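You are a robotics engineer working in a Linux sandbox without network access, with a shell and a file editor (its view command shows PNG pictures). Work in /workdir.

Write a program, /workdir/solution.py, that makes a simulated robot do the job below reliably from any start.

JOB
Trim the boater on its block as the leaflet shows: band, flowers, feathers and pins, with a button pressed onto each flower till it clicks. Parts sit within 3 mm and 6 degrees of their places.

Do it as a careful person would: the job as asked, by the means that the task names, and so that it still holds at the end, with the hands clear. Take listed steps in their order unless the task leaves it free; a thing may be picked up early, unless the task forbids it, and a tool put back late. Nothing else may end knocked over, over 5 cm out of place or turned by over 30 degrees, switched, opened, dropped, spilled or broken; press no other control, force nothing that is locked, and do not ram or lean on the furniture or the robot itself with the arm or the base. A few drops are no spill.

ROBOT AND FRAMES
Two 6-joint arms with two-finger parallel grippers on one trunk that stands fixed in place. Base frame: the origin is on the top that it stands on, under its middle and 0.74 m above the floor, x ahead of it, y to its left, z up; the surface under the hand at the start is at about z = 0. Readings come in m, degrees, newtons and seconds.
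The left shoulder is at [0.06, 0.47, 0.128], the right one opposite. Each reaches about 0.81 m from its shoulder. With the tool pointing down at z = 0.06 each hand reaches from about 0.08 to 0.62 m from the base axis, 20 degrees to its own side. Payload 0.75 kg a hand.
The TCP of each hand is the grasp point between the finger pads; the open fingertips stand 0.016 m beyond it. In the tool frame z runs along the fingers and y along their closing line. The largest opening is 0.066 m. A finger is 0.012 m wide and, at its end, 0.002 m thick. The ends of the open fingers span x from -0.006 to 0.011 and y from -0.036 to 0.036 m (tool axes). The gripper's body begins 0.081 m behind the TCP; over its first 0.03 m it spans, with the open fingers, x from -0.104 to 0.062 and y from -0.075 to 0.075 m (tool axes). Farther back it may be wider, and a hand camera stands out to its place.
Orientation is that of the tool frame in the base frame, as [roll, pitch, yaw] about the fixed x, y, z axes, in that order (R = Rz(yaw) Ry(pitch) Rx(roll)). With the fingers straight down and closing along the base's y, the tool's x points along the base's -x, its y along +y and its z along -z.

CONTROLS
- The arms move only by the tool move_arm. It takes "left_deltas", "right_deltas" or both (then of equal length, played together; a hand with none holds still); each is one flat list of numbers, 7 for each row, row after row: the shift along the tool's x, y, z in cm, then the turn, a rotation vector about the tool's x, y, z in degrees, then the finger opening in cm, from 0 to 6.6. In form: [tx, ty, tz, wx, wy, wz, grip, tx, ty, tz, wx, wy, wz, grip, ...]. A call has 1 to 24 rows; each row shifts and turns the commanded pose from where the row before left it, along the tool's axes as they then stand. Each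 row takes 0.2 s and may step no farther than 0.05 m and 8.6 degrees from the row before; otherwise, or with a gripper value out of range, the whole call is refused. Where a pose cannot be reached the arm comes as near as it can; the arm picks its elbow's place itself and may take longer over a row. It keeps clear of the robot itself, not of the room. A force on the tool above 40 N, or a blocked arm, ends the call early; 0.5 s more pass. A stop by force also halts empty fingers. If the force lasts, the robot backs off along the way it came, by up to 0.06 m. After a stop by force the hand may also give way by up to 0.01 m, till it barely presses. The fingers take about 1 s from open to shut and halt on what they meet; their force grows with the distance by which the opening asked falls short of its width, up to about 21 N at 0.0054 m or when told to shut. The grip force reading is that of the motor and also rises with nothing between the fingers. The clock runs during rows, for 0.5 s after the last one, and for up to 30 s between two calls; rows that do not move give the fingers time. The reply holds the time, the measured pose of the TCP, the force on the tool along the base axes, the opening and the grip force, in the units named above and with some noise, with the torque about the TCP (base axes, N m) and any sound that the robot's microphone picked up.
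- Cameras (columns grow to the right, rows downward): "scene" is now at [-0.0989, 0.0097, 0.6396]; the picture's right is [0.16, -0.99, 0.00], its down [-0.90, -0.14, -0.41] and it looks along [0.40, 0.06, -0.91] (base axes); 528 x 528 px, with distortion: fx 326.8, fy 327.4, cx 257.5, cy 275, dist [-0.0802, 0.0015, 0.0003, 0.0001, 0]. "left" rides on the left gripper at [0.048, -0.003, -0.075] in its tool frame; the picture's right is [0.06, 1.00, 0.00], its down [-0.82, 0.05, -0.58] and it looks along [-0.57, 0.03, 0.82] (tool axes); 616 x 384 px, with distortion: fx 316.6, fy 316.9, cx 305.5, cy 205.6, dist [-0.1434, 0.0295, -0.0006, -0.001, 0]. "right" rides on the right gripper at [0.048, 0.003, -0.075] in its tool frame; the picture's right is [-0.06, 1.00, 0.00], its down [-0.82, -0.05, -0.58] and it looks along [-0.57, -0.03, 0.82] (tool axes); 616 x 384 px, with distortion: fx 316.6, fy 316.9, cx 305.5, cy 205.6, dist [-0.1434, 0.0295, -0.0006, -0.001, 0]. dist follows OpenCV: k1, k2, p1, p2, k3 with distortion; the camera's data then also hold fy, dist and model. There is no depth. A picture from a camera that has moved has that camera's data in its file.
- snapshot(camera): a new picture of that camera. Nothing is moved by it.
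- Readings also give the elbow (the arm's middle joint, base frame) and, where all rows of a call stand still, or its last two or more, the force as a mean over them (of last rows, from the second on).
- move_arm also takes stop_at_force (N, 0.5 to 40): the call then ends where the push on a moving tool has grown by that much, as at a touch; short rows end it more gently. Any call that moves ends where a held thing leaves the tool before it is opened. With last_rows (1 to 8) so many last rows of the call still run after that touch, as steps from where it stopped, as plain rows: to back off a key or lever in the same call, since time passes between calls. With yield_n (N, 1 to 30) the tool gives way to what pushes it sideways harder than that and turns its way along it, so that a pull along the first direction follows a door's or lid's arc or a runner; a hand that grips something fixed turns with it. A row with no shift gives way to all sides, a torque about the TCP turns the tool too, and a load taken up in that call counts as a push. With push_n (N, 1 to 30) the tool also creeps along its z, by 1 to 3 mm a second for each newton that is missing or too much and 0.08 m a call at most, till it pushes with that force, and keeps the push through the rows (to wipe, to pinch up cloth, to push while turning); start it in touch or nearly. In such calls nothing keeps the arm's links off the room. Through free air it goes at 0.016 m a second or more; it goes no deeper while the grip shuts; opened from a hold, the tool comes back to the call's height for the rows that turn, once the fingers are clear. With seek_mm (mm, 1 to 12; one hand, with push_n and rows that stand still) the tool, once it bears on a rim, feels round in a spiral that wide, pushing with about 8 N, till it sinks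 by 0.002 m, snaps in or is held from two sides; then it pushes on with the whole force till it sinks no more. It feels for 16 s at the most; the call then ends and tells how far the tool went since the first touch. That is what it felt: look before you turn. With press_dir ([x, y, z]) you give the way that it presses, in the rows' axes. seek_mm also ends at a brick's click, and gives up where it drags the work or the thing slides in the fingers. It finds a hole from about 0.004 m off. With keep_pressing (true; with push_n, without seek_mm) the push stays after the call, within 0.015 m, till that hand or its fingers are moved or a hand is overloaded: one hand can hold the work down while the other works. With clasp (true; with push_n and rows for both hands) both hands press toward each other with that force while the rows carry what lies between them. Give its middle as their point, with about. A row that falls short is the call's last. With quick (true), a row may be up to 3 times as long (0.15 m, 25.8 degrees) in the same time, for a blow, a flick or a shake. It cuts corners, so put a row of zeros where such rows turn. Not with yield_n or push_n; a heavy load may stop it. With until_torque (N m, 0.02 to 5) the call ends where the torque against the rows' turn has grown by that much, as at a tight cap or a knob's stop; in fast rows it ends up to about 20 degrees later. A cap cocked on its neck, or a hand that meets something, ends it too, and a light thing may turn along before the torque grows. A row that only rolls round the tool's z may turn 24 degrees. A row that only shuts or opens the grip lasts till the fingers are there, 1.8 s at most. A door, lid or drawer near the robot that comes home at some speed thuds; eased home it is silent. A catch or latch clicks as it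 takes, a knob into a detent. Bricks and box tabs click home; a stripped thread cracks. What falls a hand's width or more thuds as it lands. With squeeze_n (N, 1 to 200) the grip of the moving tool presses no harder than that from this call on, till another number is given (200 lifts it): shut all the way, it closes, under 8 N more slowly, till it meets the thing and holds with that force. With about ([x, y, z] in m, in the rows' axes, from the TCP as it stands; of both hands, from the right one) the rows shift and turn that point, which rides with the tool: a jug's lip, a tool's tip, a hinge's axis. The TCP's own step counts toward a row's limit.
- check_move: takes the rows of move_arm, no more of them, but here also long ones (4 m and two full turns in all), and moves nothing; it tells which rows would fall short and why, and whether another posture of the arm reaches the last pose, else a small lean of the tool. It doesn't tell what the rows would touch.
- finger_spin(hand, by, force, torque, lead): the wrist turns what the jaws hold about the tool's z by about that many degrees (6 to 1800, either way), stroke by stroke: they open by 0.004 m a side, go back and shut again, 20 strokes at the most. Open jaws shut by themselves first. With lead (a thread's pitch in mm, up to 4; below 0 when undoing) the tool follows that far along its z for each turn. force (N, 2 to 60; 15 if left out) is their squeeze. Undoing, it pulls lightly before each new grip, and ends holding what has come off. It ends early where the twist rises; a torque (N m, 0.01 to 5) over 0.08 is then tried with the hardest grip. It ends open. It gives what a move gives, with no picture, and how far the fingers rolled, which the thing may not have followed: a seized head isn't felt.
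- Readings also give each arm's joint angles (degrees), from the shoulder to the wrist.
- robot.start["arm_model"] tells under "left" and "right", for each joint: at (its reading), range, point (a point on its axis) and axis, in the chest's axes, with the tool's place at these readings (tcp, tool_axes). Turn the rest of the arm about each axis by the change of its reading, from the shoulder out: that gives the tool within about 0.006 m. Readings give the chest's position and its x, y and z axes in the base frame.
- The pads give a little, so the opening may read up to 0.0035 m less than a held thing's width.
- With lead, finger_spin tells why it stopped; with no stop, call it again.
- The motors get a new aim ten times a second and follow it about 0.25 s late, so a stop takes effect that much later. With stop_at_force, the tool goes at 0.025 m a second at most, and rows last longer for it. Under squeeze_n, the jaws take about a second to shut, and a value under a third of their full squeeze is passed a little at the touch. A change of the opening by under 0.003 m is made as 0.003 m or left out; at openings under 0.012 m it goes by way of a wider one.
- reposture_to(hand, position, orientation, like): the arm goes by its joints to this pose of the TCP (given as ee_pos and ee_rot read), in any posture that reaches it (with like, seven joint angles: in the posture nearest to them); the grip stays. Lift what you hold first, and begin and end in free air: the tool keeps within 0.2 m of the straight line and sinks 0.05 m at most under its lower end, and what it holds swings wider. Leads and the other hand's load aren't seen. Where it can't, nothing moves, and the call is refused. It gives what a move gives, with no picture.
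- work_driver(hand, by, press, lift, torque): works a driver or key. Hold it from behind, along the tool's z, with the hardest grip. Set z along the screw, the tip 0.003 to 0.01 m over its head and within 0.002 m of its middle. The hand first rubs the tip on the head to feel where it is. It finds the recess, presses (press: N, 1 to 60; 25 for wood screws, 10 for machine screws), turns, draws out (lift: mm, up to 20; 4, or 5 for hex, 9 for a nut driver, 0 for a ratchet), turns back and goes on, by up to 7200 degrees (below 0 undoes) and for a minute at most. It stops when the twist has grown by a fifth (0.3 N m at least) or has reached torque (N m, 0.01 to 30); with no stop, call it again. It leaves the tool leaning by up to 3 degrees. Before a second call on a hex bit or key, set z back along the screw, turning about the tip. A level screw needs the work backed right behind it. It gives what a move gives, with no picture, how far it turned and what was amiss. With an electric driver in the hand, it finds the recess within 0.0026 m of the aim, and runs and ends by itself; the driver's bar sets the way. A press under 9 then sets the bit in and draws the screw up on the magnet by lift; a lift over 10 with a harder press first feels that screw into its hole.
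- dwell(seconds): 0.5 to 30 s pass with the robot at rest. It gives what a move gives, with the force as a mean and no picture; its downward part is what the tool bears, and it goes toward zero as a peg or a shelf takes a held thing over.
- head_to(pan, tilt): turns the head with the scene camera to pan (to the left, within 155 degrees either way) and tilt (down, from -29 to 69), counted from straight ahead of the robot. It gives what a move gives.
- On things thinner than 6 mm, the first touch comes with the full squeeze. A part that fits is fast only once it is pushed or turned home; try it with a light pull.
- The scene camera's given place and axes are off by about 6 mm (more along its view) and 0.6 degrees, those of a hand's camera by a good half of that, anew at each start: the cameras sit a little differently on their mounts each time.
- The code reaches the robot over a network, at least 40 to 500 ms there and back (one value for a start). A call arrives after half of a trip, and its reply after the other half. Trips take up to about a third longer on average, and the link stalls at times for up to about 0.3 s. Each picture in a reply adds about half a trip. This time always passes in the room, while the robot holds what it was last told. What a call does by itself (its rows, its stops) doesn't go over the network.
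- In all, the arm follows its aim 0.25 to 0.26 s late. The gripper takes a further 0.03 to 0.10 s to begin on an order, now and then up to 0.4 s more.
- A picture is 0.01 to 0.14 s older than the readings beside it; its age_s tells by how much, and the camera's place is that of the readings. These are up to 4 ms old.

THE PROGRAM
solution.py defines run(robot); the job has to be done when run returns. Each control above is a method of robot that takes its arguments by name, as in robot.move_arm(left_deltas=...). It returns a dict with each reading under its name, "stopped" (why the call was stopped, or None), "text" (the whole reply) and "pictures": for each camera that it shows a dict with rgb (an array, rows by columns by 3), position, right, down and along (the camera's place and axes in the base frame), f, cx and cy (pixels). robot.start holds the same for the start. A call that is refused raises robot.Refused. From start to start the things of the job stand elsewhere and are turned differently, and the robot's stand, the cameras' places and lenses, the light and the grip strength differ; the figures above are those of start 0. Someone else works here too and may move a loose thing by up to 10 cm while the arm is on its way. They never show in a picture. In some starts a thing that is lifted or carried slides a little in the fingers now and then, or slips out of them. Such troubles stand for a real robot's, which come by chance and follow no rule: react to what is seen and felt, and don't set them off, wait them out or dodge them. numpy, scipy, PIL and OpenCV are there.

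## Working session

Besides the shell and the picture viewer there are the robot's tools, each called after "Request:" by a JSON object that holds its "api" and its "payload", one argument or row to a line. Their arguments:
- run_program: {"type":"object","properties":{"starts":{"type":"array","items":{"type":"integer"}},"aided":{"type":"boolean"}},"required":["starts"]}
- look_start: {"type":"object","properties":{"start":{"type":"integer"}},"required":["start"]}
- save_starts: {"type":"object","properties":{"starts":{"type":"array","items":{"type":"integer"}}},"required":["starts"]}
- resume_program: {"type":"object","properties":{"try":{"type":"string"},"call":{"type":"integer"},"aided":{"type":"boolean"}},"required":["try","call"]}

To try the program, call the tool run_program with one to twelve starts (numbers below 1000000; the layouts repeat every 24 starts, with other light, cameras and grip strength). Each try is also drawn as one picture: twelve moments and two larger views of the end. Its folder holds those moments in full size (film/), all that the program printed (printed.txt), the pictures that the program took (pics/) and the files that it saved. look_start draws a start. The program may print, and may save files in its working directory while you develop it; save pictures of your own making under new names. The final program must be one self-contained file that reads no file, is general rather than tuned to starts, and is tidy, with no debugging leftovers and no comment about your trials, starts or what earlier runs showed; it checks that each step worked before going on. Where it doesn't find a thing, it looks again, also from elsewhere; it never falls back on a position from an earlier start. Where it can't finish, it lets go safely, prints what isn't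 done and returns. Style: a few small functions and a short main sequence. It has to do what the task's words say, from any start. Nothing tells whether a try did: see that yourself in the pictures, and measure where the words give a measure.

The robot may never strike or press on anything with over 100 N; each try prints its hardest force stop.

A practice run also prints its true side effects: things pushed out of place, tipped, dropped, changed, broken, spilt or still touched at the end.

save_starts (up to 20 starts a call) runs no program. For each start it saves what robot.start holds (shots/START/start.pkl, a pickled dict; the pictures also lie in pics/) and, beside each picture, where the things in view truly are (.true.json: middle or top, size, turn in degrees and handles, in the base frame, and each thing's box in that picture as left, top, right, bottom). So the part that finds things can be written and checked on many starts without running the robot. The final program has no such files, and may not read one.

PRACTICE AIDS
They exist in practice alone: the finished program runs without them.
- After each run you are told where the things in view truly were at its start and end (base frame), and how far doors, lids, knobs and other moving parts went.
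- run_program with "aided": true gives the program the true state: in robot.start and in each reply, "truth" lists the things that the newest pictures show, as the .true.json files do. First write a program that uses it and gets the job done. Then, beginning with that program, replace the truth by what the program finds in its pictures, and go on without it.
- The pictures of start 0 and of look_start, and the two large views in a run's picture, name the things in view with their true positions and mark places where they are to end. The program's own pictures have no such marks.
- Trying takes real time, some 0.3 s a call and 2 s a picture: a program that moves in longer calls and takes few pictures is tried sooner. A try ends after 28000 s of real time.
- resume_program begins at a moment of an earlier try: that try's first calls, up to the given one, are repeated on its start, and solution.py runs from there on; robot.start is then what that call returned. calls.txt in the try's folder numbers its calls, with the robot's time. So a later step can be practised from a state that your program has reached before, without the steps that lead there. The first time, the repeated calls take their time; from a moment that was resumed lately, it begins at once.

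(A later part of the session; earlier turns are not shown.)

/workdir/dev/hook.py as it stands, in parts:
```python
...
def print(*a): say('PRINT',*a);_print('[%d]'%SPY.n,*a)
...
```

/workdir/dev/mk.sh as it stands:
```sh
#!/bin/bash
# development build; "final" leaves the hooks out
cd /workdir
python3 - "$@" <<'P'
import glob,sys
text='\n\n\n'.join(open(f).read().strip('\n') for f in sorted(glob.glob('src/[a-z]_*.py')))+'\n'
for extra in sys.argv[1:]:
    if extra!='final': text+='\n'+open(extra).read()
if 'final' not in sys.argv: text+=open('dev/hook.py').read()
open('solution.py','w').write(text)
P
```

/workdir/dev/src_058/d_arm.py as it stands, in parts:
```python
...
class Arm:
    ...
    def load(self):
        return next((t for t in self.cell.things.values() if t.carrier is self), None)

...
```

```bash
cd /workdir && cat src/d_arm.py src/a_geom.py
```

```text
# ---------------------------------------------------------------- things and arms

class Trouble(Exception):
    """A step did not work out; it may be tried again."""


FAR = 60.0


def gaps_to(bodies, points):
    """Distance, up to FAR, from points to the nearest of these pairs of pose and solids."""
    flat = points.reshape(-1, 3)
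    gaps, squares = np.full(len(flat), FAR), (flat * flat).sum(1)
    for T, pieces in bodies:
        for solid in pieces:
            middle = apply(T, [solid.middle])[0]
            near = np.flatnonzero(squares - flat @ (2 * middle) < (solid.radius + FAR) ** 2 - middle @ middle)
            if len(near):
                gaps[near] = np.minimum(gaps[near], solid.distance(apply(inv(T), flat[near])))
    return gaps.reshape(points.shape[:-1])


def hides(bodies, view, points):
    """Which of these points of the camera's frame lie behind the bodies."""
    rays = -points / norm(points, axis=1, keepdims=True)
    along = points[:, None] + np.r_[2:30:2, 30:160:6][:, None] * rays[:, None]
    return (gaps_to(bodies, apply(view.pose(), along)) < -0.7).any(1)


def hand_bodies(T, width):
    return [(T, HAND_SOLIDS)] + [(T @ F, FINGER_SOLIDS) for F in finger_frames(width)]


def hand_points(width):
    return np.vstack(HOUSING + both_fingers(FINGER, width))


class Thing:
    """Something with a believed pose: on the table, or riding on a carrier (an arm or a thing)."""

    def __init__(self, cell, name, shape, pieces):
        self.cell, self.belief, self.name, self.shape, self.solids = cell, cell.belief, name, shape, pieces
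        self.cloud = np.vstack([s.points[::1 + len(s.points) // 40] for s in pieces])
        self.carrier = self.pivot = self.offset = None
        cell.things[name] = self

    def put(self, T, sigma, carrier=None, pivot=None):
        """Believe it at T in the carrier's frame, give or take sigma about a pivot."""
        self.carrier, self.pivot = carrier, T if pivot is None else pivot
        self.offset = inv(self.pivot) @ T
        self.belief.fade(self.name, sigma)

    def forget(self):
        self.carrier = self.pivot = None

    def located(self):
        return self.pivot is not None and (not isinstance(self.carrier, Thing) or self.carrier.located())

    def local(self):
        return self.pivot @ from_step(self.belief[self.name]) @ self.offset

    def pose(self):
        return self.carrier.pose() @ self.local() if self.carrier else self.local()

    def look(self, eye):
        """Its shape as it shows from that point of its own frame."""
        return self.shape


FRICTION = np.array([0.08, 0.65, 0.38, 0.1, 0.1, 0.1])      # how far each joint trails its command
STIFFNESS = np.array([43, 280, 230, 10, 37, 10]) * 17.45    # N mm per degree
PLAY = (0.5,) * 3 + (0.1,) * 3                              # what the model of an arm's errors leaves over


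class Arm:
    """Moves the true tool pose: it undoes the believed errors of the readings and joint friction."""

    def __init__(self, cell, side):
        self.cell, self.belief, self.side = cell, cell.belief, side
        self.belief.fade(side, (2,) * 6 + (6,) * 3 + (3.5,) * 3 + (0.4,) * 3)
        self.belief.fade(side + ' play', PLAY)
        self.q = None
        self.read()
        self.command, self.opening = links(side, self.q)[1], 66.0
        self.drag, self.sag = np.zeros(6), np.zeros(6)

    def read(self):
        reply = self.cell.reply
        T = shift(*np.multiply(reply[self.side + '_ee_pos'], 1000))
        T[:3, :3] = Rotation.from_euler('xyz', reply[self.side + '_ee_rot'], degrees=True).as_matrix()
        q = joints(self.side, T)
        if self.q is not None:
            self.belief.fade(self.side + ' play', PLAY, np.exp(-norm(q - self.q) / 40))
        self.q, self.width = q, 1000 * reply[self.side + '_gripper_width']

    def pose(self, q=None):
        error = self.belief[self.side]
        tool = links(self.side, (self.q if q is None else q) + error[:6])[1]
        return shift(*error[6:9]) @ tool @ from_step(self.belief[self.side + ' play'])

    def aim(self, T):
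        """The joint readings at which the tool truly has the pose T."""
        error = self.belief[self.side]
        return joints(self.side, shift(*-error[6:9]) @ T @ from_step(-self.belief[self.side + ' play'])) - error[:6]

    def mount(self):
        s = SIDE[self.side]
        return (shift(48, -3 * s, -74.7) @ turn('z', 90 - 3.45 * s) @ turn('x', -35.1)
                @ from_step(self.belief[self.side][9:]))

    def other(self):
        return next(arm for arm in self.cell.arms if arm is not self)

    def load(self):
        return next((t for t in self.cell.things.values() if t.carrier is self), None)

    def bodies(self):
        elbow = links(self.side, self.q)[0]
        return hand_bodies(self.pose(), self.width) + [(elbow, FOREARM_SOLIDS),
                                                       (elbow @ turn('y', 90 - self.q[2]), UPPER_ARM_SOLIDS)]

    def snapshot(self):
        picture = self.cell.robot.snapshot(camera=self.side)['pictures'][self.side]
        fingers = both_fingers(FINGER_TIP, self.width) + both_fingers(FINGER_ROOT, self.width)
        return View(self, picture, lambda: self.pose() @ self.mount(), [apply(inv(self.mount()), p) for p in fingers])

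    def send(self, poses, **options):
        """Command these poses, in rows that the robot accepts; return why it stopped, if it did."""
        rows = []
        for T in poses:
            whole = to_step(inv(self.command) @ T)
            for left in range(int(max(norm(whole[:3]) / 48, norm(whole[3:]) / 8.3)) + 1, 0, -1):
                step = to_step(inv(self.command) @ T) / left
                self.command = self.command @ from_step(step)
                rows.append([*step[:3] / 10, *step[3:], self.opening / 10])
        for first in range(0, len(rows), 24):
            deltas = [float(v) for row in rows[first:first + 24] for v in row]
            self.cell.note(self.cell.robot.move_arm(**{self.side + '_deltas': deltas}, **options))
            if self.cell.reply['stopped']:
                self.command, self.drag, self.sag = links(self.side, self.q)[1], np.zeros(6), np.zeros(6)
                return self.cell.reply['stopped']
            if any('out of reach' in key for key in self.cell.reply):
                self.rejoin()
                return 'a pose was out of reach'

    def rejoin(self):
        """A row that falls short leaves the commanded pose unknown, so set it anew where the arm is."""
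        self.command, self.drag, self.sag = shift(0, 0, 4) @ links(self.side, self.q)[1], np.zeros(6), np.zeros(6)
        angles = Rotation.from_matrix(self.command[:3, :3]).as_euler('xyz', degrees=True)
        self.cell.note(self.cell.robot.reposture_to(
            hand=self.side, position=(place(self.command) / 1000).tolist(), orientation=angles.tolist(),
            like=list(self.cell.reply[self.side + '_joint angles'])))

    def follow(self, path, push=None, rest=2):
        """Take the joints along a path. In free air, learn from where they come to rest; in touch,
        bear down with `push` newtons, all the way or point by point."""
        poses, before = [], self.q
        tips = place(self.pose(self.q + np.vstack([np.zeros(6), np.eye(6)])) @ PADS)
        strain = np.degrees(tips[0, 2] - tips[1:, 2]) / STIFFNESS
        for q, force in zip(path, np.broadcast_to(push or 0, len(path))):
            self.drag = np.clip(self.drag + (q - before) / 0.2, -1, 1)
            command = q + self.sag + self.drag * FRICTION + force * strain
            poses.append(links(self.side, np.clip(command, *JOINT_STOPS.T))[1])
            before = q
        stop = self.send(poses + poses[-1:] * rest)
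        if stop:
            raise Trouble(f'the {self.side} arm was stopped: {stop}')
        if push is None:
            self.sag = np.clip(self.sag + before - self.q, -3, 3)

    def line(self, T, pace=10, **options):
        """Move straight to T, by `pace` millimetres a row."""
        start = self.pose()
        step = to_step(inv(start) @ T)
        count = int(max(norm(step[:3]) / pace, norm(step[3:]) / 4)) + 1
        self.follow([self.aim(start @ from_step(step * (k + 1) / count)) for k in range(count)], **options)

    def descend(self, T, tip=place(PADS), within=0.6, slack=0.8, stride=8, along=(0, 0, -1), patience=20):
        """Come to T along a downward direction, with the point `tip` of the tool on course. If
        something holds it back by more than `patience`, return the height that is left."""
        goal, along, owed, sag = apply(T, [tip])[0], np.divide(along, -along[2]), 0.0, self.sag
        for _ in range(45):
            at = apply(self.pose(), [tip])[0]
            height = at[2] - goal[2]
            aside = norm((goal - max(height, 0) * along - at)[:2])
            if height < slack and (aside < within or height < -4):
                break
            drop = 0 if height < slack else min(max(height / 2, 3.5), height, stride)
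            course = goal - max(height - drop, 0) * along
            askew, slanted = to_step(T @ inv(self.pose()))[3:], T[2, 2] > -0.7
            if aside > 4 or drop > 6 or slanted and norm(askew) > 2.5:
                self.line(shift(*course - goal) @ T, 8)
            else:
                self.steer(at, course, drop * along, 0 if slanted else askew[2])
            owed = max(0, owed + drop + apply(self.pose(), [tip])[0, 2] - at[2])
            within += 0.1 * (not drop)
            if owed > min(patience, 6 + drop) or (owed > 3 and self.cell.reply[self.side + '_wrist_force'][2] > 15):
                self.sag = sag
                self.line(self.pose(), push=0)
                break
            sag = self.sag if owed < 1 else sag
        return apply(self.pose(), [tip])[0, 2] - goal[2]

    def steer(self, at, course, sink, yaw):
        """Sink a little, and swing the point that is `at` onto its course. The heavy joints stick
        and slip, so they only ever sink, and the swing is left to the wrist."""
        now = self.pose()
        wrist = apply(now, [(0, 0, -HAND)])[0]
        error = course - at - sink - np.cross([0, 0, np.radians(yaw)], at - wrist)
        swing = np.degrees([-error[1], error[0]]) / min((at - wrist)[2], -100)
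        self.drag[1:3] *= 1 if sink.any() else 0.7
        self.line(shift(*wrist + sink) @ from_step(0.85 * np.r_[0, 0, 0, swing, yaw]) @ shift(*-wrist) @ now, 3)

    def grip(self, opening, **options):
        self.opening = float(np.clip(opening, 0, 66))
        self.send([self.command] * 5, **options)

    def points(self, path, width, load=()):
        """For each set of joint angles, points of the hand with its load, and of the forearm's axis."""
        return (apply(self.pose(path), np.vstack([hand_points(width), *load])),
                apply(links(self.side, path)[0], [[x, 0, 0] for x in range(0, 301, 50)]))

    def travel(self, T, gap=20):
        """Go to T through free air, by the joints."""
        held = self.load()
        bodies, load = self.cell.bodies(self, held), [apply(held.local(), held.cloud)] if held else []

        def clearance(path):
            hand, forearm = self.points(path, max(self.width, self.opening), load)
            return np.hstack([gaps_to(bodies, hand), hand[..., 2] - 10, gaps_to(bodies, forearm) - 35]).min(1)

        start, goal = self.q, self.aim(T)
        ends, best, corners = clearance(np.array([start, goal])) - 2, -np.inf, None
        if joint_margin(goal) < -3 or ends[1] < -6:
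            raise Trouble(f'the {self.side} arm cannot get there')
        for vias in self.detours(start, goal):
            way = [start, *vias, goal]
            path = np.vstack([self.leg(a, b) for a, b in zip(way, way[1:])])
            along = np.cumsum(norm(np.diff(place(self.pose(np.vstack([start, path]))), axis=0), axis=1))
            slack = np.clip(np.minimum(along, along[-1] - along) / 70 - 0.5, 0, 1)
            least = np.minimum(np.interp(along, (0, along[-1]), ends) if along[-1] < 70 else
                               np.where(along < along[-1] / 2, *ends), gap)
            spare = (clearance(path) - least - slack * (gap - least)).min()
            if spare > best:
                best, corners = spare, way
            if best > -1:
                break
        if best < -gap / 2:
            raise Trouble(f'the {self.side} arm finds no free way')
        for a, b in zip(corners, corners[1:]):
            path, self.sag = np.vstack([a, self.leg(a, b, 32, 7)]), np.zeros(6)
            self.follow([*path[1:-1], *(b + share * (path[-2] - b) for share in (0.4, 0.12, 0))], rest=3)
        if norm(place(T - self.pose())) > 20:
            raise Trouble(f'the {self.side} arm did not get there')

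    def leg(self, a, b, pace=15, swing=5):
        """Joint angles from a to b, so close that the tool steps no farther than pace and swing."""
        poses = links(self.side, np.linspace(a, b, 9))[1]
        steps = np.array([to_step(T) for T in inv(poses[:-1]) @ poses[1:]])
        count = int(8 * max(norm(steps[:, :3], axis=1).max() / pace, norm(steps[:, 3:], axis=1).max() / swing)) + 1
        return np.linspace(a, b, count + 1)[1:]

    def detours(self, start, goal):
        """Ever wider ways between two postures: straight, over the top, then at random."""
        yield []
        for height in (110, 150, 190, 230):
            yield [self.raised(q, height) for q in (start, goal)]
        for spread in np.linspace(0.2, 1, 60):
            height, back = rng.uniform(100, 260), rng.uniform(0, 0.25) * spread
            middle = start + rng.uniform(0.2, 0.8) * (goal - start) + spread * rng.normal(0, (20, 15, 15, 10, 10, 30))
            yield [self.raised(q, height, back) for q in (start, middle, goal)]

    def raised(self, q, height, back=0.0):
        """A posture with the tool at least that high, drawn in by a share `back` or as the reach demands."""
        T = self.pose(q)
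        T[2, 3] = max(T[2, 3], height)
        inward = (place(shoulder(self.side)) - place(T)) * [1, 1, 0]
        options = [self.aim(shift(*share * inward) @ T) for share in back + np.arange(0, 0.4, 0.04)]
        best = next((o for o in options if o[2] > 25), options[-1])
        best[3:] += 360 * np.round((q - best)[3:] / 360)
        return np.clip(best, *JOINT_RANGE.T)

    def park(self):
        home = hand_pose((200, 490 * SIDE[self.side], 260), 0)
        if norm(place(home - self.pose())) > 30:
            self.travel(home)


class Cell:
    """The robot, its two arms and what is known of the things on the table."""

    def __init__(self, robot):
        self.robot, self.reply, self.belief, self.things = robot, robot.start, Belief(), {}
        self.belief.fade('scene', (5, 5, 8, 0.6, 0.6, 0.6))
        self.arms = [Arm(self, side) for side in SIDE]
        self.room, self.doubts, self.clicks = None, [], 0

    def __getitem__(self, name):
        return self.things[name]

    def note(self, reply):
        self.reply = reply
        heard = str(reply.get('heard'))
        self.clicks += heard.count('snap') + heard.count('click') - heard.count('pop')
        for arm in self.arms:
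            arm.read()

    def bodies(self, *skip):
        """Poses and solids of the stand, the things and the arms."""
        return ([(np.eye(4), STAND_SOLIDS)]
                + [(t.pose(), t.solids) for t in self.things.values() if t.located() and t not in skip]
                + [body for arm in self.arms if arm not in skip for body in arm.bodies()])

    def snapshot(self, pan=0, tilt=60):
        """A picture from the head, with both arms out of the way."""
        for arm in self.arms:
            arm.park()
        if norm(np.subtract(self.reply['head pan, tilt'], (pan, tilt))) > 1:
            self.note(self.robot.head_to(pan=pan, tilt=tilt))
        return self.head_view(self.robot.snapshot(camera='scene')['pictures']['scene'])

    def head_view(self, picture):
        T = shift(*np.multiply(picture['position'], 1000))
        T[:3, :3] = np.transpose([picture['right'], picture['down'], picture['along']])
        return View(None, picture, lambda: T @ from_step(self.belief['scene']))

    def see(self, view, thing, least=0.5):
        """Refine the belief with what a view shows of a thing; return the share that was found."""
        shape = thing.look(place(inv(thing.pose()) @ view.pose()))
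        return fit(self.belief, view, shape, thing.pose, least, partial(hides, self.bodies(thing, view.camera), view))

    def match(self, view, thing, guesses, sigma, least=0.5, carrier=None):
        """Put a thing at the guessed pose from which it fits the view best; return the share found."""
        shares = []
        for T in guesses if len(guesses) > 1 else ():
            thing.put(T, sigma, carrier)
            shares.append(self.see(view, thing, 2))
        thing.put(guesses[np.argmax(shares or [0])], sigma, carrier)
        return self.see(view, thing, least)


"""Trim a boater as its leaflet shows: band, flowers, press buttons, pins, feathers.

Lengths are in millimetres, angles in degrees, poses are 4 x 4 matrices. The arms' readings
are some degrees off, so every picture is used to refine one joint estimate of the arms' errors
and of the parts' poses, by laying the parts' known outlines on the edges in the picture.
"""
from collections import namedtuple
from contextlib import suppress
from functools import partial
from operator import itemgetter

import cv2
import numpy as np
from scipy.spatial import ConvexHull
from scipy.spatial.transform import Rotation

norm = np.linalg.norm
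inv = np.linalg.inv
rng = np.random.default_rng(0)


# ---------------------------------------------------------------- geometry

def shift(x=0.0, y=0.0, z=0.0):
    T = np.eye(4)
    T[:3, 3] = x, y, z
    return T


def turn(axis, degrees):
    """Rotation about 'x', 'y' or 'z'; an array of angles gives a stack of poses."""
    i, j = {'x': (1, 2), 'y': (2, 0), 'z': (0, 1)}[axis]
    a = np.radians(degrees)
    T = np.tile(np.eye(4), np.shape(a) + (1, 1))
    T[..., i, i] = T[..., j, j] = np.cos(a)
    T[..., j, i], T[..., i, j] = np.sin(a), -np.sin(a)
    return T


def from_step(step):
    """Pose from a shift and a rotation vector."""
    T = shift(*step[:3])
    T[:3, :3] = cv2.Rodrigues(np.radians(step[3:]).astype(float))[0]
    return T


def to_step(T):
    return np.r_[T[:3, 3], Rotation.from_matrix(T[:3, :3]).as_rotvec(degrees=True)]


def apply(T, points):
    return np.asarray(points) @ np.swapaxes(T[..., :3, :3], -1, -2) + T[..., None, :3, 3]


def place(T):
    return T[..., :3, 3]


def heading(T):
    return np.degrees(np.arctan2(T[1, 0], T[0, 0]))


def wrap(angle, period=360):
    return (angle + period / 2) % period - period / 2


def hand_pose(point, yaw, tilt=0.0, roll=0.0):
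    """Fingers down, then swung by tilt toward yaw; at roll 0 the camera trails behind them."""
    return shift(*point) @ turn('z', yaw) @ turn('y', 180 - tilt) @ turn('z', roll)


# ---------------------------------------------------------------- kinematics

SIDE = {'left': 1, 'right': -1}
JOINT_RANGE = np.array([[-170, 170], [-100, 66], [18, 172], [-170, 170], [12, 122], [-170, 170]])
JOINT_STOPS = JOINT_RANGE + (-3, 3)
UPPER_ARM, FOREARM, HAND = np.hypot(59.5, 300), 300.0, 200.0


def shoulder(side):
    return shift(60, 470 * SIDE[side], 128)


def links(side, q):
    """Poses of elbow and tool for one set of joint angles or a stack of them."""
    q = np.asarray(q).T
    elbow = (shoulder(side) @ turn('z', q[0]) @ turn('y', q[1]) @ shift(59.5, 0, 300)
             @ turn('y', q[2] - 90))
    wrist = elbow @ shift(FOREARM) @ turn('x', q[3]) @ turn('y', q[4]) @ turn('x', q[5])
    return elbow, wrist @ shift(HAND) @ turn('y', 90)


def joints(side, T):
    """Joint angles for one tool pose or a stack; out of reach they are those of the stretched arm."""
    w = place(T) - HAND * T[..., :3, 2] - place(shoulder(side))
    d, a, b = norm(w, axis=-1), UPPER_ARM, FOREARM
    at_shoulder, at_elbow = np.degrees(np.arccos(np.clip(
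        [(a * a + d * d - b * b) / (2 * a * d), (a * a + b * b - d * d) / (2 * a * b)], -1, 1)))
    waist = np.degrees(np.arctan2(w[..., 1], w[..., 0]))
    lift = 78.78 - np.degrees(np.arcsin(w[..., 2] / d)) - at_shoulder
    bend = 191.22 - at_elbow
    M = np.moveaxis(turn('y', 90 - lift - bend) @ turn('z', -waist) @ T @ turn('y', -90), (-2, -1), (0, 1))
    wrist = np.arctan2([M[1, 0], np.hypot(M[1, 0], M[2, 0]), M[0, 1]], [-M[2, 0], M[0, 0], M[0, 2]])
    return np.stack([waist, lift, bend, *np.degrees(wrist)], -1)


def joint_margin(q):
    return np.minimum(q - JOINT_RANGE[:, 0], JOINT_RANGE[:, 1] - q).min(-1)
```

```bash
cd /workdir && cat src/f_parts.py dev/hook.py
```

```text
# ---------------------------------------------------------------- parts and how to hold them

# A grip is the tool's pose in the part's frame, where the part is `width` thick. Only a grip that
# `sets` is sure enough for putting the part in its place. From one that is too slanted, the part
# is let go on the table with a `lean`, to be taken anew. Pads that close on a flat side turn a part
# in its hole, so where room is short they may come askew by one of the `swivels`.
Grip = namedtuple('Grip', 'tool cost opening width squeeze sets lean swivels', defaults=[200, True, 0, (0,)])
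# A patch is a part's most telling spot of colour; without a colour, it has that of the part's name.
Patch = namedtuple('Patch', 'colour middle radius')
# A part looks the same after each `period` of yaw (0 if it is round). Its `tip` meets its place when
# it is still `entry` above it. It is let go `drop` above it, as a part that is pressed on its seat
# jolts the hat; it settles with a `twist`, and may end `leeway` degrees off. In the hand, its distance
# from the camera may be mistaken by `illusion`. Each of its `tries` is an offset along and across the
# camera's sight, and how far the hand may be held back. `search` finds it on the table; `rights` are
# pinches that line it up. If it falls, it may come to `tilt` so far, show its `back` and need one of
# its `rescues` as a grip.
Kind = namedtuple('Kind', 'shape solids grips patch period tip entry drop leeway twist illusion tries search rights '
                          'tilt back rescues', defaults=[0, 0, [(0, 0, 20)] * 2, None, (), 180, None, []])
BUTTON_TRIES = [(0, 0, 2.6), (-1.1, 0, 2.6), (1.1, 0, 2.6), (0, 1.1, 2.6), (0, -1.1, 2.6), (0, 0, 20)]
SHAFT_TRIES = [(0, 0, 20), (0, 0, 20), (2.2, 0, 20), (-2.2, 0, 20)]


def pinch(point, yaw, tilt=0, roll=0, short=0):
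    return hand_pose(point, yaw, tilt, roll) @ shift(0, 0, -short) @ inv(PADS)


def low_pinches(steepest, *jaws):
    """Grips on a flat thing, with the fingertips just off the ground. Those that lean most reach
    under the brim, but their camera sees too little of where the thing is to set it."""
    leans = (0, 0, 0), (15, 0, 0), (30, 0, 0), (42, 0, 0), (42, 0, 3), (15, 180, 0), (30, 180, 0)
    return [Grip(pinch((-short, 0, 1.5 + 7.8 * np.cos(np.radians(tilt - 40))), 0, tilt, roll),
                 (tilt / 30) ** 2 + roll / 180 + short / 2, *jaws, sets=roll or tilt <= steepest)
            for tilt, roll, short in leans]


def slanted_pinches(height, *jaws):
    """Grips on a flat thing from its edge and from its back."""
    return [Grip(pinch((0, 0, height), 0, tilt, short=3.5), min(tilt / 35, 5.5) ** 2, *jaws, sets=False,
                 lean=tilt - (52 if tilt < 110 else 72)) for tilt in range(60, 221, 20)]


def side_pinches(height, yaws, *jaws):
    """Grips on a slender thing that lies flat."""
    return [Grip(pinch((0, 0, height), yaw, tilt, short=2.5), tilt / 15, *jaws, sets=tilt < 70, lean=90 * (tilt > 70))
            for yaw in yaws for tilt in (48, 58, 75, 90, 110)]


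def wall_pinches(angle):
    """Grips on the band's wall, at that angle from its bow."""
    x, y = np.cos(np.radians(angle)), np.sin(np.radians(angle))
    normal = np.degrees(np.arctan2(y / 72.8, x / 83))
    return [Grip(pinch((83 * x, 72.8 * y, 14), normal + way), 2, 26, 3, sets=False) for way in (90, -90)]


TUBE_GRIPS = [Grip(pinch((-95, 0, 14), 0, tilt, roll), abs(tilt) / 12 + roll / 90, 64, 48, sets=not roll)
              for tilt in (-15, 0, 15, 30) for roll in (0, 180)]
WALL_GRIPS = [grip for angle in (50, 90, 130, 230, 270, 310) for grip in wall_pinches(angle)]
FLOWER_GRIPS = low_pinches(30, 54, 44.7, 3)
PEARL_GRIPS = [Grip(pinch((0, 0, 33), 0, tilt), tilt / 30, 28, 14.5) for tilt in (0, 12, 25)]
VANE_GRIPS = [Grip(shift(0, 2.7, 68) @ turn('x', -4) @ pinch((0, 0, 0), yaw, tilt), 0, 24, 6.3, 10, False,
                   swivels=range(-36, 37, 12)) for yaw in (0, 180) for tilt in (15, 30, 45, 55)]
FERRULE_GRIPS = [Grip(pinch((0, 0, 12), yaw, tilt), 0, 22, 10, 4)
                 for yaw in (-120, -90, -60, 45, 90, 105, 120) for tilt in (50, 60)]
KINDS = {
    'band': Kind(BAND, solids(np.vstack([drum(85, 75, 0, BAND_TOP), oval(40, 35, 0)]), BOW, LUGS), TUBE_GRIPS + WALL_GRIPS,
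                 Patch('navy', (0, 0, 13), 85), period=360, tip=0, entry=CROWN_TOP - BRIM_TOP, drop=2.5, leeway=0.8,
                 search=Survey.band, rights=TUBE_GRIPS[::2], tilt=45),
    'flower': Kind(FLOWER, solids(lathe((23, 0), (23, 5), (15, FLOWER_TOP))), FLOWER_GRIPS,
                   Patch(None, (0, 0, 5), 20), period=60, tip=0, entry=PEG_TOP - BRIM_TOP, drop=9, leeway=4, illusion=2,
                   search=Survey.flower, rights=FLOWER_GRIPS[:3], back=FLOWER_BACK, rescues=slanted_pinches(4, 54, 44.7, 3)),
    'button': Kind(BUTTON, solids(*BUTTON[0].pieces), low_pinches(15, 28, 18), Patch('gilt', (0, 0, 7), 8), period=0,
                   tip=0, entry=PEG_TOP - BRIM_TOP - FLOWER_TOP, drop=2, leeway=20, illusion=12, tries=BUTTON_TRIES,
                   search=Survey.button, back=BUTTON_BACK, rescues=slanted_pinches(6, 28, 17)),
    'pin': Kind(PIN, solids(PEARL, lathe((4, 0), (3, 28)), SHAFT), PEARL_GRIPS, Patch('gilt', (0, 0, 13), 12), period=0,
                tip=-SHAFT_LENGTH, entry=SHAFT_LENGTH, drop=8, leeway=6, illusion=12, tries=SHAFT_TRIES,
                tilt=150, rescues=side_pinches(33, [0], 28, 14.5)),
    'feather': Kind(None, solids(FERRULE, np.vstack(VANE), SHAFT), VANE_GRIPS + FERRULE_GRIPS,
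                    Patch(None, (0, 2.7, 62), 35), period=360, tip=-SHAFT_LENGTH, entry=SHAFT_LENGTH, drop=8, leeway=4.3,
                    twist=2.5, illusion=5, tries=SHAFT_TRIES, rights=VANE_GRIPS, tilt=150,
                    rescues=side_pinches(12, range(0, 360, 30), 22, 10, 4))}


class Part(Thing):
    """A thing that belongs at the pose `spot` on its `seat`; a button also has a flower as its `base`."""

    def __init__(self, cell, name, seat, spot, base=None):
        self.kind = KINDS[name.split()[-1]]
        super().__init__(cell, name, self.kind.shape or PLUMES[name.split()[0]], self.kind.solids)
        self.seat, self.spot, self.grip, self.seen, self.troubles, self.settings = seat, spot, None, False, 0, 0
        self.base, self.known, self.fumbled, self.slim = base, False, False, self.kind.tip != 0 or self.kind.period == 0
        self.colour = self.kind.patch.colour or name.split()[0]
        self.grips, self.turns, self.lost = self.kind.grips, turn('z', np.arange(0, 360, self.kind.period or 15)), None

    def stray(self):
        """Note that it may from now on lie anyhow, and so may any button that could be taken for it."""
        T = self.pose()
        for part in self.cell.things.values():
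            if part is self or self.base and part.shape is self.shape:
                part.lost, part.seen, part.grips = T, False, self.kind.grips + self.kind.rescues

    def mark(self, T):
        """Where its patch is if it has the pose T."""
        return apply(T, [self.kind.patch.middle])[0]

    def stands(self):
        """Whether it stands upright on the table."""
        return not self.carrier and abs(self.pose()[2, 3]) < 3 and self.pose()[2, 2] > 0.998

    def goal(self):
        return self.seat.pose() @ self.spot

    def holder(self):
        return self.carrier if isinstance(self.carrier, Arm) else None

    def look(self, eye):
        """A feather's rib shows from one side only. Felt and feathers are squashed by the fingers."""
        shape = self.kind.back if eye[2] < 0 and self.kind.back else self.shape
        shape = [layer for layer in shape if layer is not RIB or eye[1] < -0.25 * abs(eye[0])]
        if self.holder() and self.grip.squeeze < 200:
            return squashed(shape, self.local()[1, :3], np.clip(self.carrier.width / self.grip.width, 0.6, 1))
        return shape

    def spread(self, sigma):
        """A picture tells nothing of how a button is turned."""
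        return sigma * np.where(np.arange(6) < 3, 1, 0.05 if self.kind is KINDS['button'] else 1)

    def rest(self, T, seat):
        """Believe it let go at T on a seat, or on the table. A peg leaves a flower little play."""
        play = 0.4 if seat and self.kind is KINDS['flower'] else 0.6 if seat and self.kind.tip else 1
        self.put(T, self.spread(np.array([play, play, 1, 2.5, 2.5, 10 if self.kind is KINDS['feather'] else 3])), seat)

    def sits(self, way=2.8, angle=None):
        """Whether its foot and its middle are in place, with a margin for what the cameras cannot tell.
        The more often it was set and the more it carries, the less another try is worth."""
        if self.carrier is not self.seat:
            return False
        off = inv(self.goal()) @ self.pose()
        points = np.outer((0, 0.5), (0, 0, np.ptp(self.cloud[:, 2]) + 2 * self.kind.tip))
        yaw = wrap(heading(off), self.kind.period) if self.kind.period else 0
        turned = np.hypot(yaw, np.degrees(np.arccos(min(off[2, 2], 1))))
        grace = self.settings - 1 + sum(thing.carrier is self for thing in self.cell.things.values()) / 2
        return (norm(apply(off, points) - points, axis=1).max() < way + 0.1 * grace
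                and turned < (angle or self.kind.leeway + 0.4 * grace))


def leaflet(cell):
    """The things of the job, and its parts in the order of the leaflet's steps: those round the crown,
    then those that the band carries. What later steps may disturb comes up again, to be checked."""
    hat = Thing(cell, 'hat', hat_shape(PEGS.values()), HAT_SOLIDS)
    holder = Thing(cell, 'holder', HOLDER, solids(HOLDER_BLOCK))
    for number in range(3):
        Thing(cell, f'easel {number}', EASEL, EASEL_SOLIDS)
    band = Part(cell, 'band', hat, shift(0, 0, BRIM_TOP) @ turn('z', -90))
    flowers = [Part(cell, f'{colour} flower', hat, shift(*peg, BRIM_TOP) @ turn('z', 30)) for colour, peg in PEGS.items()]
    buttons = [Part(cell, f'{flower.name}\'s button', hat, flower.spot @ shift(0, 0, FLOWER_TOP + 1), flower)
               for flower in flowers]
    pins = [Part(cell, name, band, shift(*tube)) for name, tube in zip(('first pin', 'second pin'), PLAIN_TUBES)]
    feathers = [Part(cell, name, band, shift(*tube) @ turn('z', 90))
                for name, tube in zip(('green feather', 'purple feather'), BOW_TUBES[::-1])]
    for part in pins + feathers:
        part.put(shift(HOLES[part.name], 0, HOLDER_TOP), (1, 1, 0.3, 2, 2, 2), holder)
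    return [band, *flowers, *buttons, *flowers], [band, *pins, *feathers]

# ======== development hooks
import pickle, os, sys, time as _time, traceback
np.set_printoptions(precision=1, suppress=True, linewidth=200)
LOG=[];SHOTS=[];SPY=None;CELL=None
def say(*a): LOG.append('[%d] '%SPY.n+' '.join(str(x) for x in a))
_print=print
def print(*a): say('PRINT',*a);_print('[%d]'%SPY.n,*a)
class Spy:
    def __init__(s, robot): s.r=robot; s.start=robot.start; s.Refused=robot.Refused; s.log=[]; s.n=0; s.hat=None; s.truth=robot.start.get('truth'); s.last=robot.start
    def __getattr__(s, name):
        f=getattr(s.r,name)
        def call(**kw):
            out=f(**kw); s.n+=1
            if out.get('truth'):
                s.truth=out['truth'];s.hat=([t for t in s.truth if 'boater' in t['name']] or [s.hat])[0]
                if s.hat and s.hat not in s.truth: s.truth=s.truth+[s.hat]
            if 'time' in out: s.last=out
            s.log.append((s.n,name,kw,{k:v for k,v in out.items() if k not in ('pictures','text')}))
            extra=[l for l in out['text'].split('\n') if not l.startswith(('time','left','right','chest','head','taken','truth','stops so far'))]+[k+': '+str(v) for k,v in out.items() if 'out of reach' in k]
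            if out.get('stopped') or (extra and name!='check_move' and name!='snapshot'): say('  !!',name,(out.get('stopped') or '')[:90] or ' | '.join(extra)[:200])
            return out
        return call
def true(t):
    key={'hat':'boater'}.get(t.name,t.name.replace(' flower',' felt') if t.name.endswith('flower') else t.name if 'feather' in t.name else t.name.split()[-1])
    c=[x for x in SPY.truth or [] if (key in x['name'] if key!='pin' else 'hat pin' in x['name'])]
    if t.located(): c.sort(key=lambda x:norm(np.array(x['centre'])*1e3-place(t.pose())))
    return (np.array(c[0]['centre'])*1e3,c[0]['yaw'],c[0]['tilt']) if c else ()
def where(t):
    if not t.located(): return t.name+' ?'
    T=t.pose();return '%s %s yaw %.1f tilt %.1f'%(t.name,place(T),heading(T),np.degrees(np.arccos(min(T[2,2],1))))+(' TRUE %s %s %s'%true(t) if true(t) else '')
def shot(v):
    SHOTS.append(dict(n=SPY.n,side=v.camera.side if v.camera else 'scene',fits=[],cam=v.pose(),covers=v.covers,focus=v.focus,middle=v.middle,dist=v.dist,poses={t.name:t.pose() for t in CELL.things.values() if t.located()},jpg=cv2.imencode('.jpg',v.rgb.astype(np.uint8),[1,97,cv2.IMWRITE_JPEG_SAMPLING_FACTOR,cv2.IMWRITE_JPEG_SAMPLING_FACTOR_444])[1]));v.shot=SHOTS[-1];return v
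def wrap_(owner,name,after):
    f=getattr(owner,name) if owner else globals().get(name)
    if f is None: return
    def g(*a,**k):
        out=f(*a,**k);after(out,*a,**k);return out
    setattr(owner,name,g) if owner else globals().__setitem__(name,g)
wrap_(Arm,'snapshot',lambda v,*a:shot(v));wrap_(Cell,'head_view',lambda v,*a:shot(v))
def _cell(out,c,r):
    global CELL;CELL=c
wrap_(Cell,'__init__',_cell)
_fit=fit
def fit(belief,view,shape,pose,least=0.5,hidden=None):
    T0=inv(view.pose())@pose(); s=_fit(belief,view,shape,pose,least,hidden)
    if hasattr(view,'shot') and least<2:
        view.shot['fits'].append(dict(shape=[tuple(l) for l in shape],before=T0,after=inv(view.pose())@pose(),share=s,least=least,world=pose())); view.shot['cam']=view.pose()
    return s
def fits():
    return ' '.join('%.2f(%.1f)'%(f['share'],norm(place(f['after']-f['before']))) for f in SHOTS[-1]['fits'])
gi=lambda p,g:[k for k,x in enumerate(p.kind.grips+p.kind.rescues) if x is g][0]
wrap_(None,'survey',lambda o,c,v:say('survey',*[t.name.split()[0][:3]+t.name.split()[-1][0]+('(%d,%d)'%tuple(t.pose()[:2,3]) if t.located() else '?') for t in c.things.values() if not t.carrier]))
wrap_(None,'calibrate',lambda o,a:say('calibrated',a.side,[' '.join('%.2f'%f['share'] for f in s['fits']) for s in SHOTS[-3:]],a.belief[a.side]))
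wrap_(None,'glance',lambda o,a,p,*r:say('   glance',a.side[0],fits(),where(p)))
wrap_(None,'check_hold',lambda o,a,p:say('   hold',a.side[0],fits(),where(p),'| in hand',to_step(p.grip.tool@p.local()),'w%.1f'%a.width))
wrap_(None,'at_rest',lambda o,v,p,l:say('   rest',fits(),where(p),'off',to_step(inv(p.goal())@p.pose()) if p.carrier and p.seat.located() else ''))
wrap_(None,'examine',lambda o,p:say(' EXAMINED',where(p)))
wrap_(None,'find_patch',lambda o,v,p,*r:say('  patch',len(v),o))
wrap_(None,'trace',lambda o,v,p:say('  trace',where(p)))
wrap_(None,'identify',lambda o,v,p,pt:say('  recognised %.2f'%o[0],place(o[1]),'tilt %d'%np.degrees(np.arccos(np.clip(o[1][2,2],-1,1)))))
wrap_(None,'inspect',lambda o,p:say(' inspected',p.name,p.sits()))
wrap_(None,'straighten',lambda o,p:say(' straightened',p.name,p.sits()))
wrap_(None,'first_look',lambda o,a,p:say('   first',a.side[0],fits(),where(p)))
wrap_(None,'choose_grip',lambda o,p,r:say('GRIP',p.name,o.arm.side,gi(p,o.grip),'%.1f'%o.cost))
wrap_(None,'choose_meeting',lambda o,a,p:say(' meeting',gi(p,o.grip),'%.1f'%o.cost,place(o.tool),heading(o.tool)))
wrap_(None,'choose_relay',lambda o,a,p:say(' relay',place(o)))
wrap_(None,'close_on',lambda o,a,p,*r:say(' closed %.1f'%a.width,to_step(p.grip.tool@p.local())))
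wrap_(Arm,'descend',lambda o,a,T,*r,**k:say('   descend left %.1f'%o,to_step(inv(T)@a.pose()),SPY.last[a.side+'_wrist_force']))
wrap_(None,'let_go',lambda o,a,p,*r:say(' let go','hat',*true(CELL['hat']),'band',*true(CELL['band'])))
_cc=check_colour
def check_colour(view,f):
    s=Survey(f.cell,view);top=apply(f.pose(), FLOWER_FACE)
    say('   colour',f.name,*['%s %.2f'%(c,s.share(s.like(c,0),top)) for c in PEGS]);_cc(view,f)
wrap_(None,'press',lambda o,p:say(' pressed'))
def judge():
    hat=true(CELL['hat'])
    if not hat: return
    H=shift(*hat[0][:2])@turn('z',hat[1]+90);out=['hat yaw %d'%(hat[1]+90)]
    MID={'band':(4.4,0,13),'flower':(0,0,5.5),'button':(0,0,7),'pin':(0,0,10.3),'feather':(0,1.4,41.5)}
    for p in CELL.things.values():
        if isinstance(p,Part) and p.grip and true(p):
            G=H@(p.spot if p.seat is CELL['hat'] else CELL['band'].spot@p.spot);c,yaw,tilt=true(p)
            d=c-apply(G,[MID[p.name.split()[-1]]])[0];y=wrap(yaw-heading(G),p.kind.period) if p.kind.period else 0
            out.append('%s%s %.0f,%.0f,%.0f y%.0f t%d%s'%(p.name[0],p.name.split()[-1][:2],*d,y,tilt,' BAD' if norm(d)>3 or np.hypot(y,tilt)>6 else ''))
    print(' | '.join(out))
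_run=run
def run(robot):
    global SPY;SPY=spy=Spy(robot);t0=_time.process_time()
    try:
        _run(spy)
        if spy.truth: CELL.snapshot();judge()
    except Exception: print(traceback.format_exc()[-1200:])
    print('calls',spy.n,'pictures',len(SHOTS),'time',spy.last['time'],'cpu %.0f'%(_time.process_time()-t0),'MB',__import__('resource').getrusage(0).ru_maxrss//1024)
    pickle.dump(dict(log=spy.log,shots=SHOTS,start={k:v for k,v in robot.start.items() if k!='pictures'}),open('dump.pk','wb'));open('log.txt','w').write('\n'.join(LOG)+'\n')
```

```bash
cd /workdir && ls | head -50; ls runs 2>/dev/null | tail -25; cat dev/ev1.py; cat dev/lg.sh
```

```text
__pycache__
dev
pics
runs
shots
solution.py
src
start0
056_start404
056_start405
056_start406
056_start407
057_start400
057_start406
057_start407
058_start500
058_start501
058_start502
058_start503
058_start504
058_start505
058_start506
058_start507
059_start502
059_start506
059_start508
059_start509
059_start510
059_start511
059_start512
059_start513
059_start514
059_start515
exec(open('/workdir/dev/pl.py').read().split("if __na"+"me__")[0])
run=rundir(sys.argv[1]);D=getdump(run);side=sys.argv[2]
for n,name,kw,out in D['log']:
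    if int(sys.argv[3])<=n<=int(sys.argv[4]) and name!='snapshot':
        c=cell_at(run,n,D);a=[a for a in c.arms if a.side==side][0]
        hand,fore=a.points(a.q[None],a.width);near=[]
        for t in c.things.values():
            if t.located():
                g=gaps_to([(t.pose(),t.solids)],hand)[0];f=gaps_to([(t.pose(),t.solids)],fore).min()-35
                if g.min()<15 or f<15: near.append('%s %.0f@%s arm %.0f'%(t.name[:12],g.min(),hand_points(a.width)[g.argmin()].round(),f))
        print(n,name,len(kw.get(side+'_deltas',[]))//7,place(a.pose()@shift(3,0,16)),'F',out[side+'_wrist_force'],'q',a.q.round(),out.get('heard',''),*near)
#!/bin/bash
# run from to [width]
awk -F'[][]' -v a=$2 -v b=$3 '$2>=a&&$2<=b' /workdir/runs/$1/log.txt | sed -E 's/ 0\.[0-4][0-9]\(0\.0\)/ ./g; s/ +/ /g; s/\[ /[/g; s/flower.s //' | cut -c1-${4:-190}
```

```bash
cd /workdir && export OMP_NUM_THREADS=1 && cat > dev/pr1.py <<'E'
import glob,pickle,re,numpy as np,os
rows=[]
for d in sorted(glob.glob('/workdir/runs/05[2-9]_*')+glob.glob('/workdir/runs/06*')):
    f=os.path.join(d,'dump.pk')
    if not os.path.exists(f):
        fs=glob.glob(d+'/**/dump.pk',recursive=True)
        if not fs: continue
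        f=fs[0]
    D=pickle.load(open(f,'rb'));L=D['log']
    for i,(n,name,kw,out) in enumerate(L):
        if name=='move_arm' and kw.get('squeeze_n')==200:
            side='left' if 'left_deltas' in kw else 'right'
            if kw[side+'_deltas'][-1]!=0 or out[side+'_gripper_width']>0.003: continue
            seq=[]
            for n2,nm,kw2,o2 in L[i+1:i+25]:
                if nm=='move_arm' and side+'_deltas' in kw2:
                    k=len(kw2[side+'_deltas'])//7
                    if k in(5,6) and np.abs(np.array(kw2[side+'_deltas']).reshape(-1,7)[2:4,:6]).max()<0.9 and np.abs(np.array(kw2[side+'_deltas']).reshape(-1,7)[-1,:3]).max()>0.25 and np.abs(np.array(kw2[side+'_deltas']).reshape(-1,7)[2:4,:6]).max()<0.05:
                        seq.append((n2,str(o2.get('heard','')),(o2.get('stopped') or '')[:40],o2[side+'_joint angles']))
                    elif seq: break
            if seq: rows.append((os.path.basename(d),side,seq))
for r in rows:
    if len(r[2])>1 or any(s[2] for s in r[2]) or 'snap' not in r[2][-1][1] : print(r[0],r[1],r[2][0][0],np.round(r[2][0][3])[[1,3,5]],[(s[1],s[2]) for s in r[2]])
e=np.array([(r[2][0][3][3],len(r[2])) for r in rows]);print(len(rows))
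for lo in range(20,150,15):
    m=(e[:,0]>=lo)&(e[:,0]<lo+15);print(lo,m.sum(),np.bincount(e[m,1].astype(int),minlength=4)[1:])
E
python3 dev/pr1.py
```

```text
052_start311 left 337 [30. 78. 73.] [('snap', 'stopped in row 4 (left hand): the force ')]
052_start312 left 270 [ 15. 102.  63.] [('snap', 'stopped in row 4 (left hand): the force ')]
052_start312 right 464 [21. 93. 66.] [('snap', 'stopped in row 5 (right hand): the force')]
052_start314 right 457 [ 13. 104.  61.] [('snap', 'stopped in row 5 (right hand): the force')]
052_start317 right 349 [31. 76. 72.] [('snap', 'stopped in row 4 (right hand): the force')]
053_start321 left 404 [26. 85. 69.] [('', ''), ('snap', '')]
053_start322 left 302 [18. 96. 64.] [('', ''), ('snap', '')]
053_start322 right 458 [26. 85. 70.] [('', ''), ('snap', '')]
053_start323 right 315 [48. 46. 86.] [('', ''), ('', ''), ('snap', '')]
056_start402 right 446 [31. 76. 75.] [('', ''), ('snap', '')]
056_start403 right 401 [44. 52. 83.] [('snap', 'stopped in row 5 (right hand): the force')]
056_start405 right 329 [46. 48. 84.] [('', ''), ('snap', '')]
056_start407 right 258 [46. 48. 86.] [('', ''), ('snap', '')]
058_start507 right 254 [47. 48. 86.] [('', ''), ('snap', '')]
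058_start507 right 319 [31. 76. 73.] [('', ''), ('snap', '')]
058_start507 right 424 [ 14. 104.  63.] [('', ''), ('snap', '')]
059_start509 right 274 [45. 50. 83.] [('', ''), ('', 'stopped in row 5 (right hand): the force')]
059_start509 right 633 [ 12. 105.  61.] [('', ''), ('snap', '')]
059_start511 left 345 [19. 96. 66.] [('', ''), ('snap', '')]
059_start513 right 362 [34. 71. 77.] [('', ''), ('snap', '')]
180
20 0 [0 0 0]
35 24 [20  3  1]
50 13 [12  1  0]
65 41 [38  3  0]
80 44 [42  2  0]
95 55 [51  4  0]
110 3 [3 0 0]
125 0 [0 0 0]
140 0 [0 0 0]
```

```bash
cd /workdir && dev/mk.sh && python3 -c "import solution"
```

```text
(no output)
```

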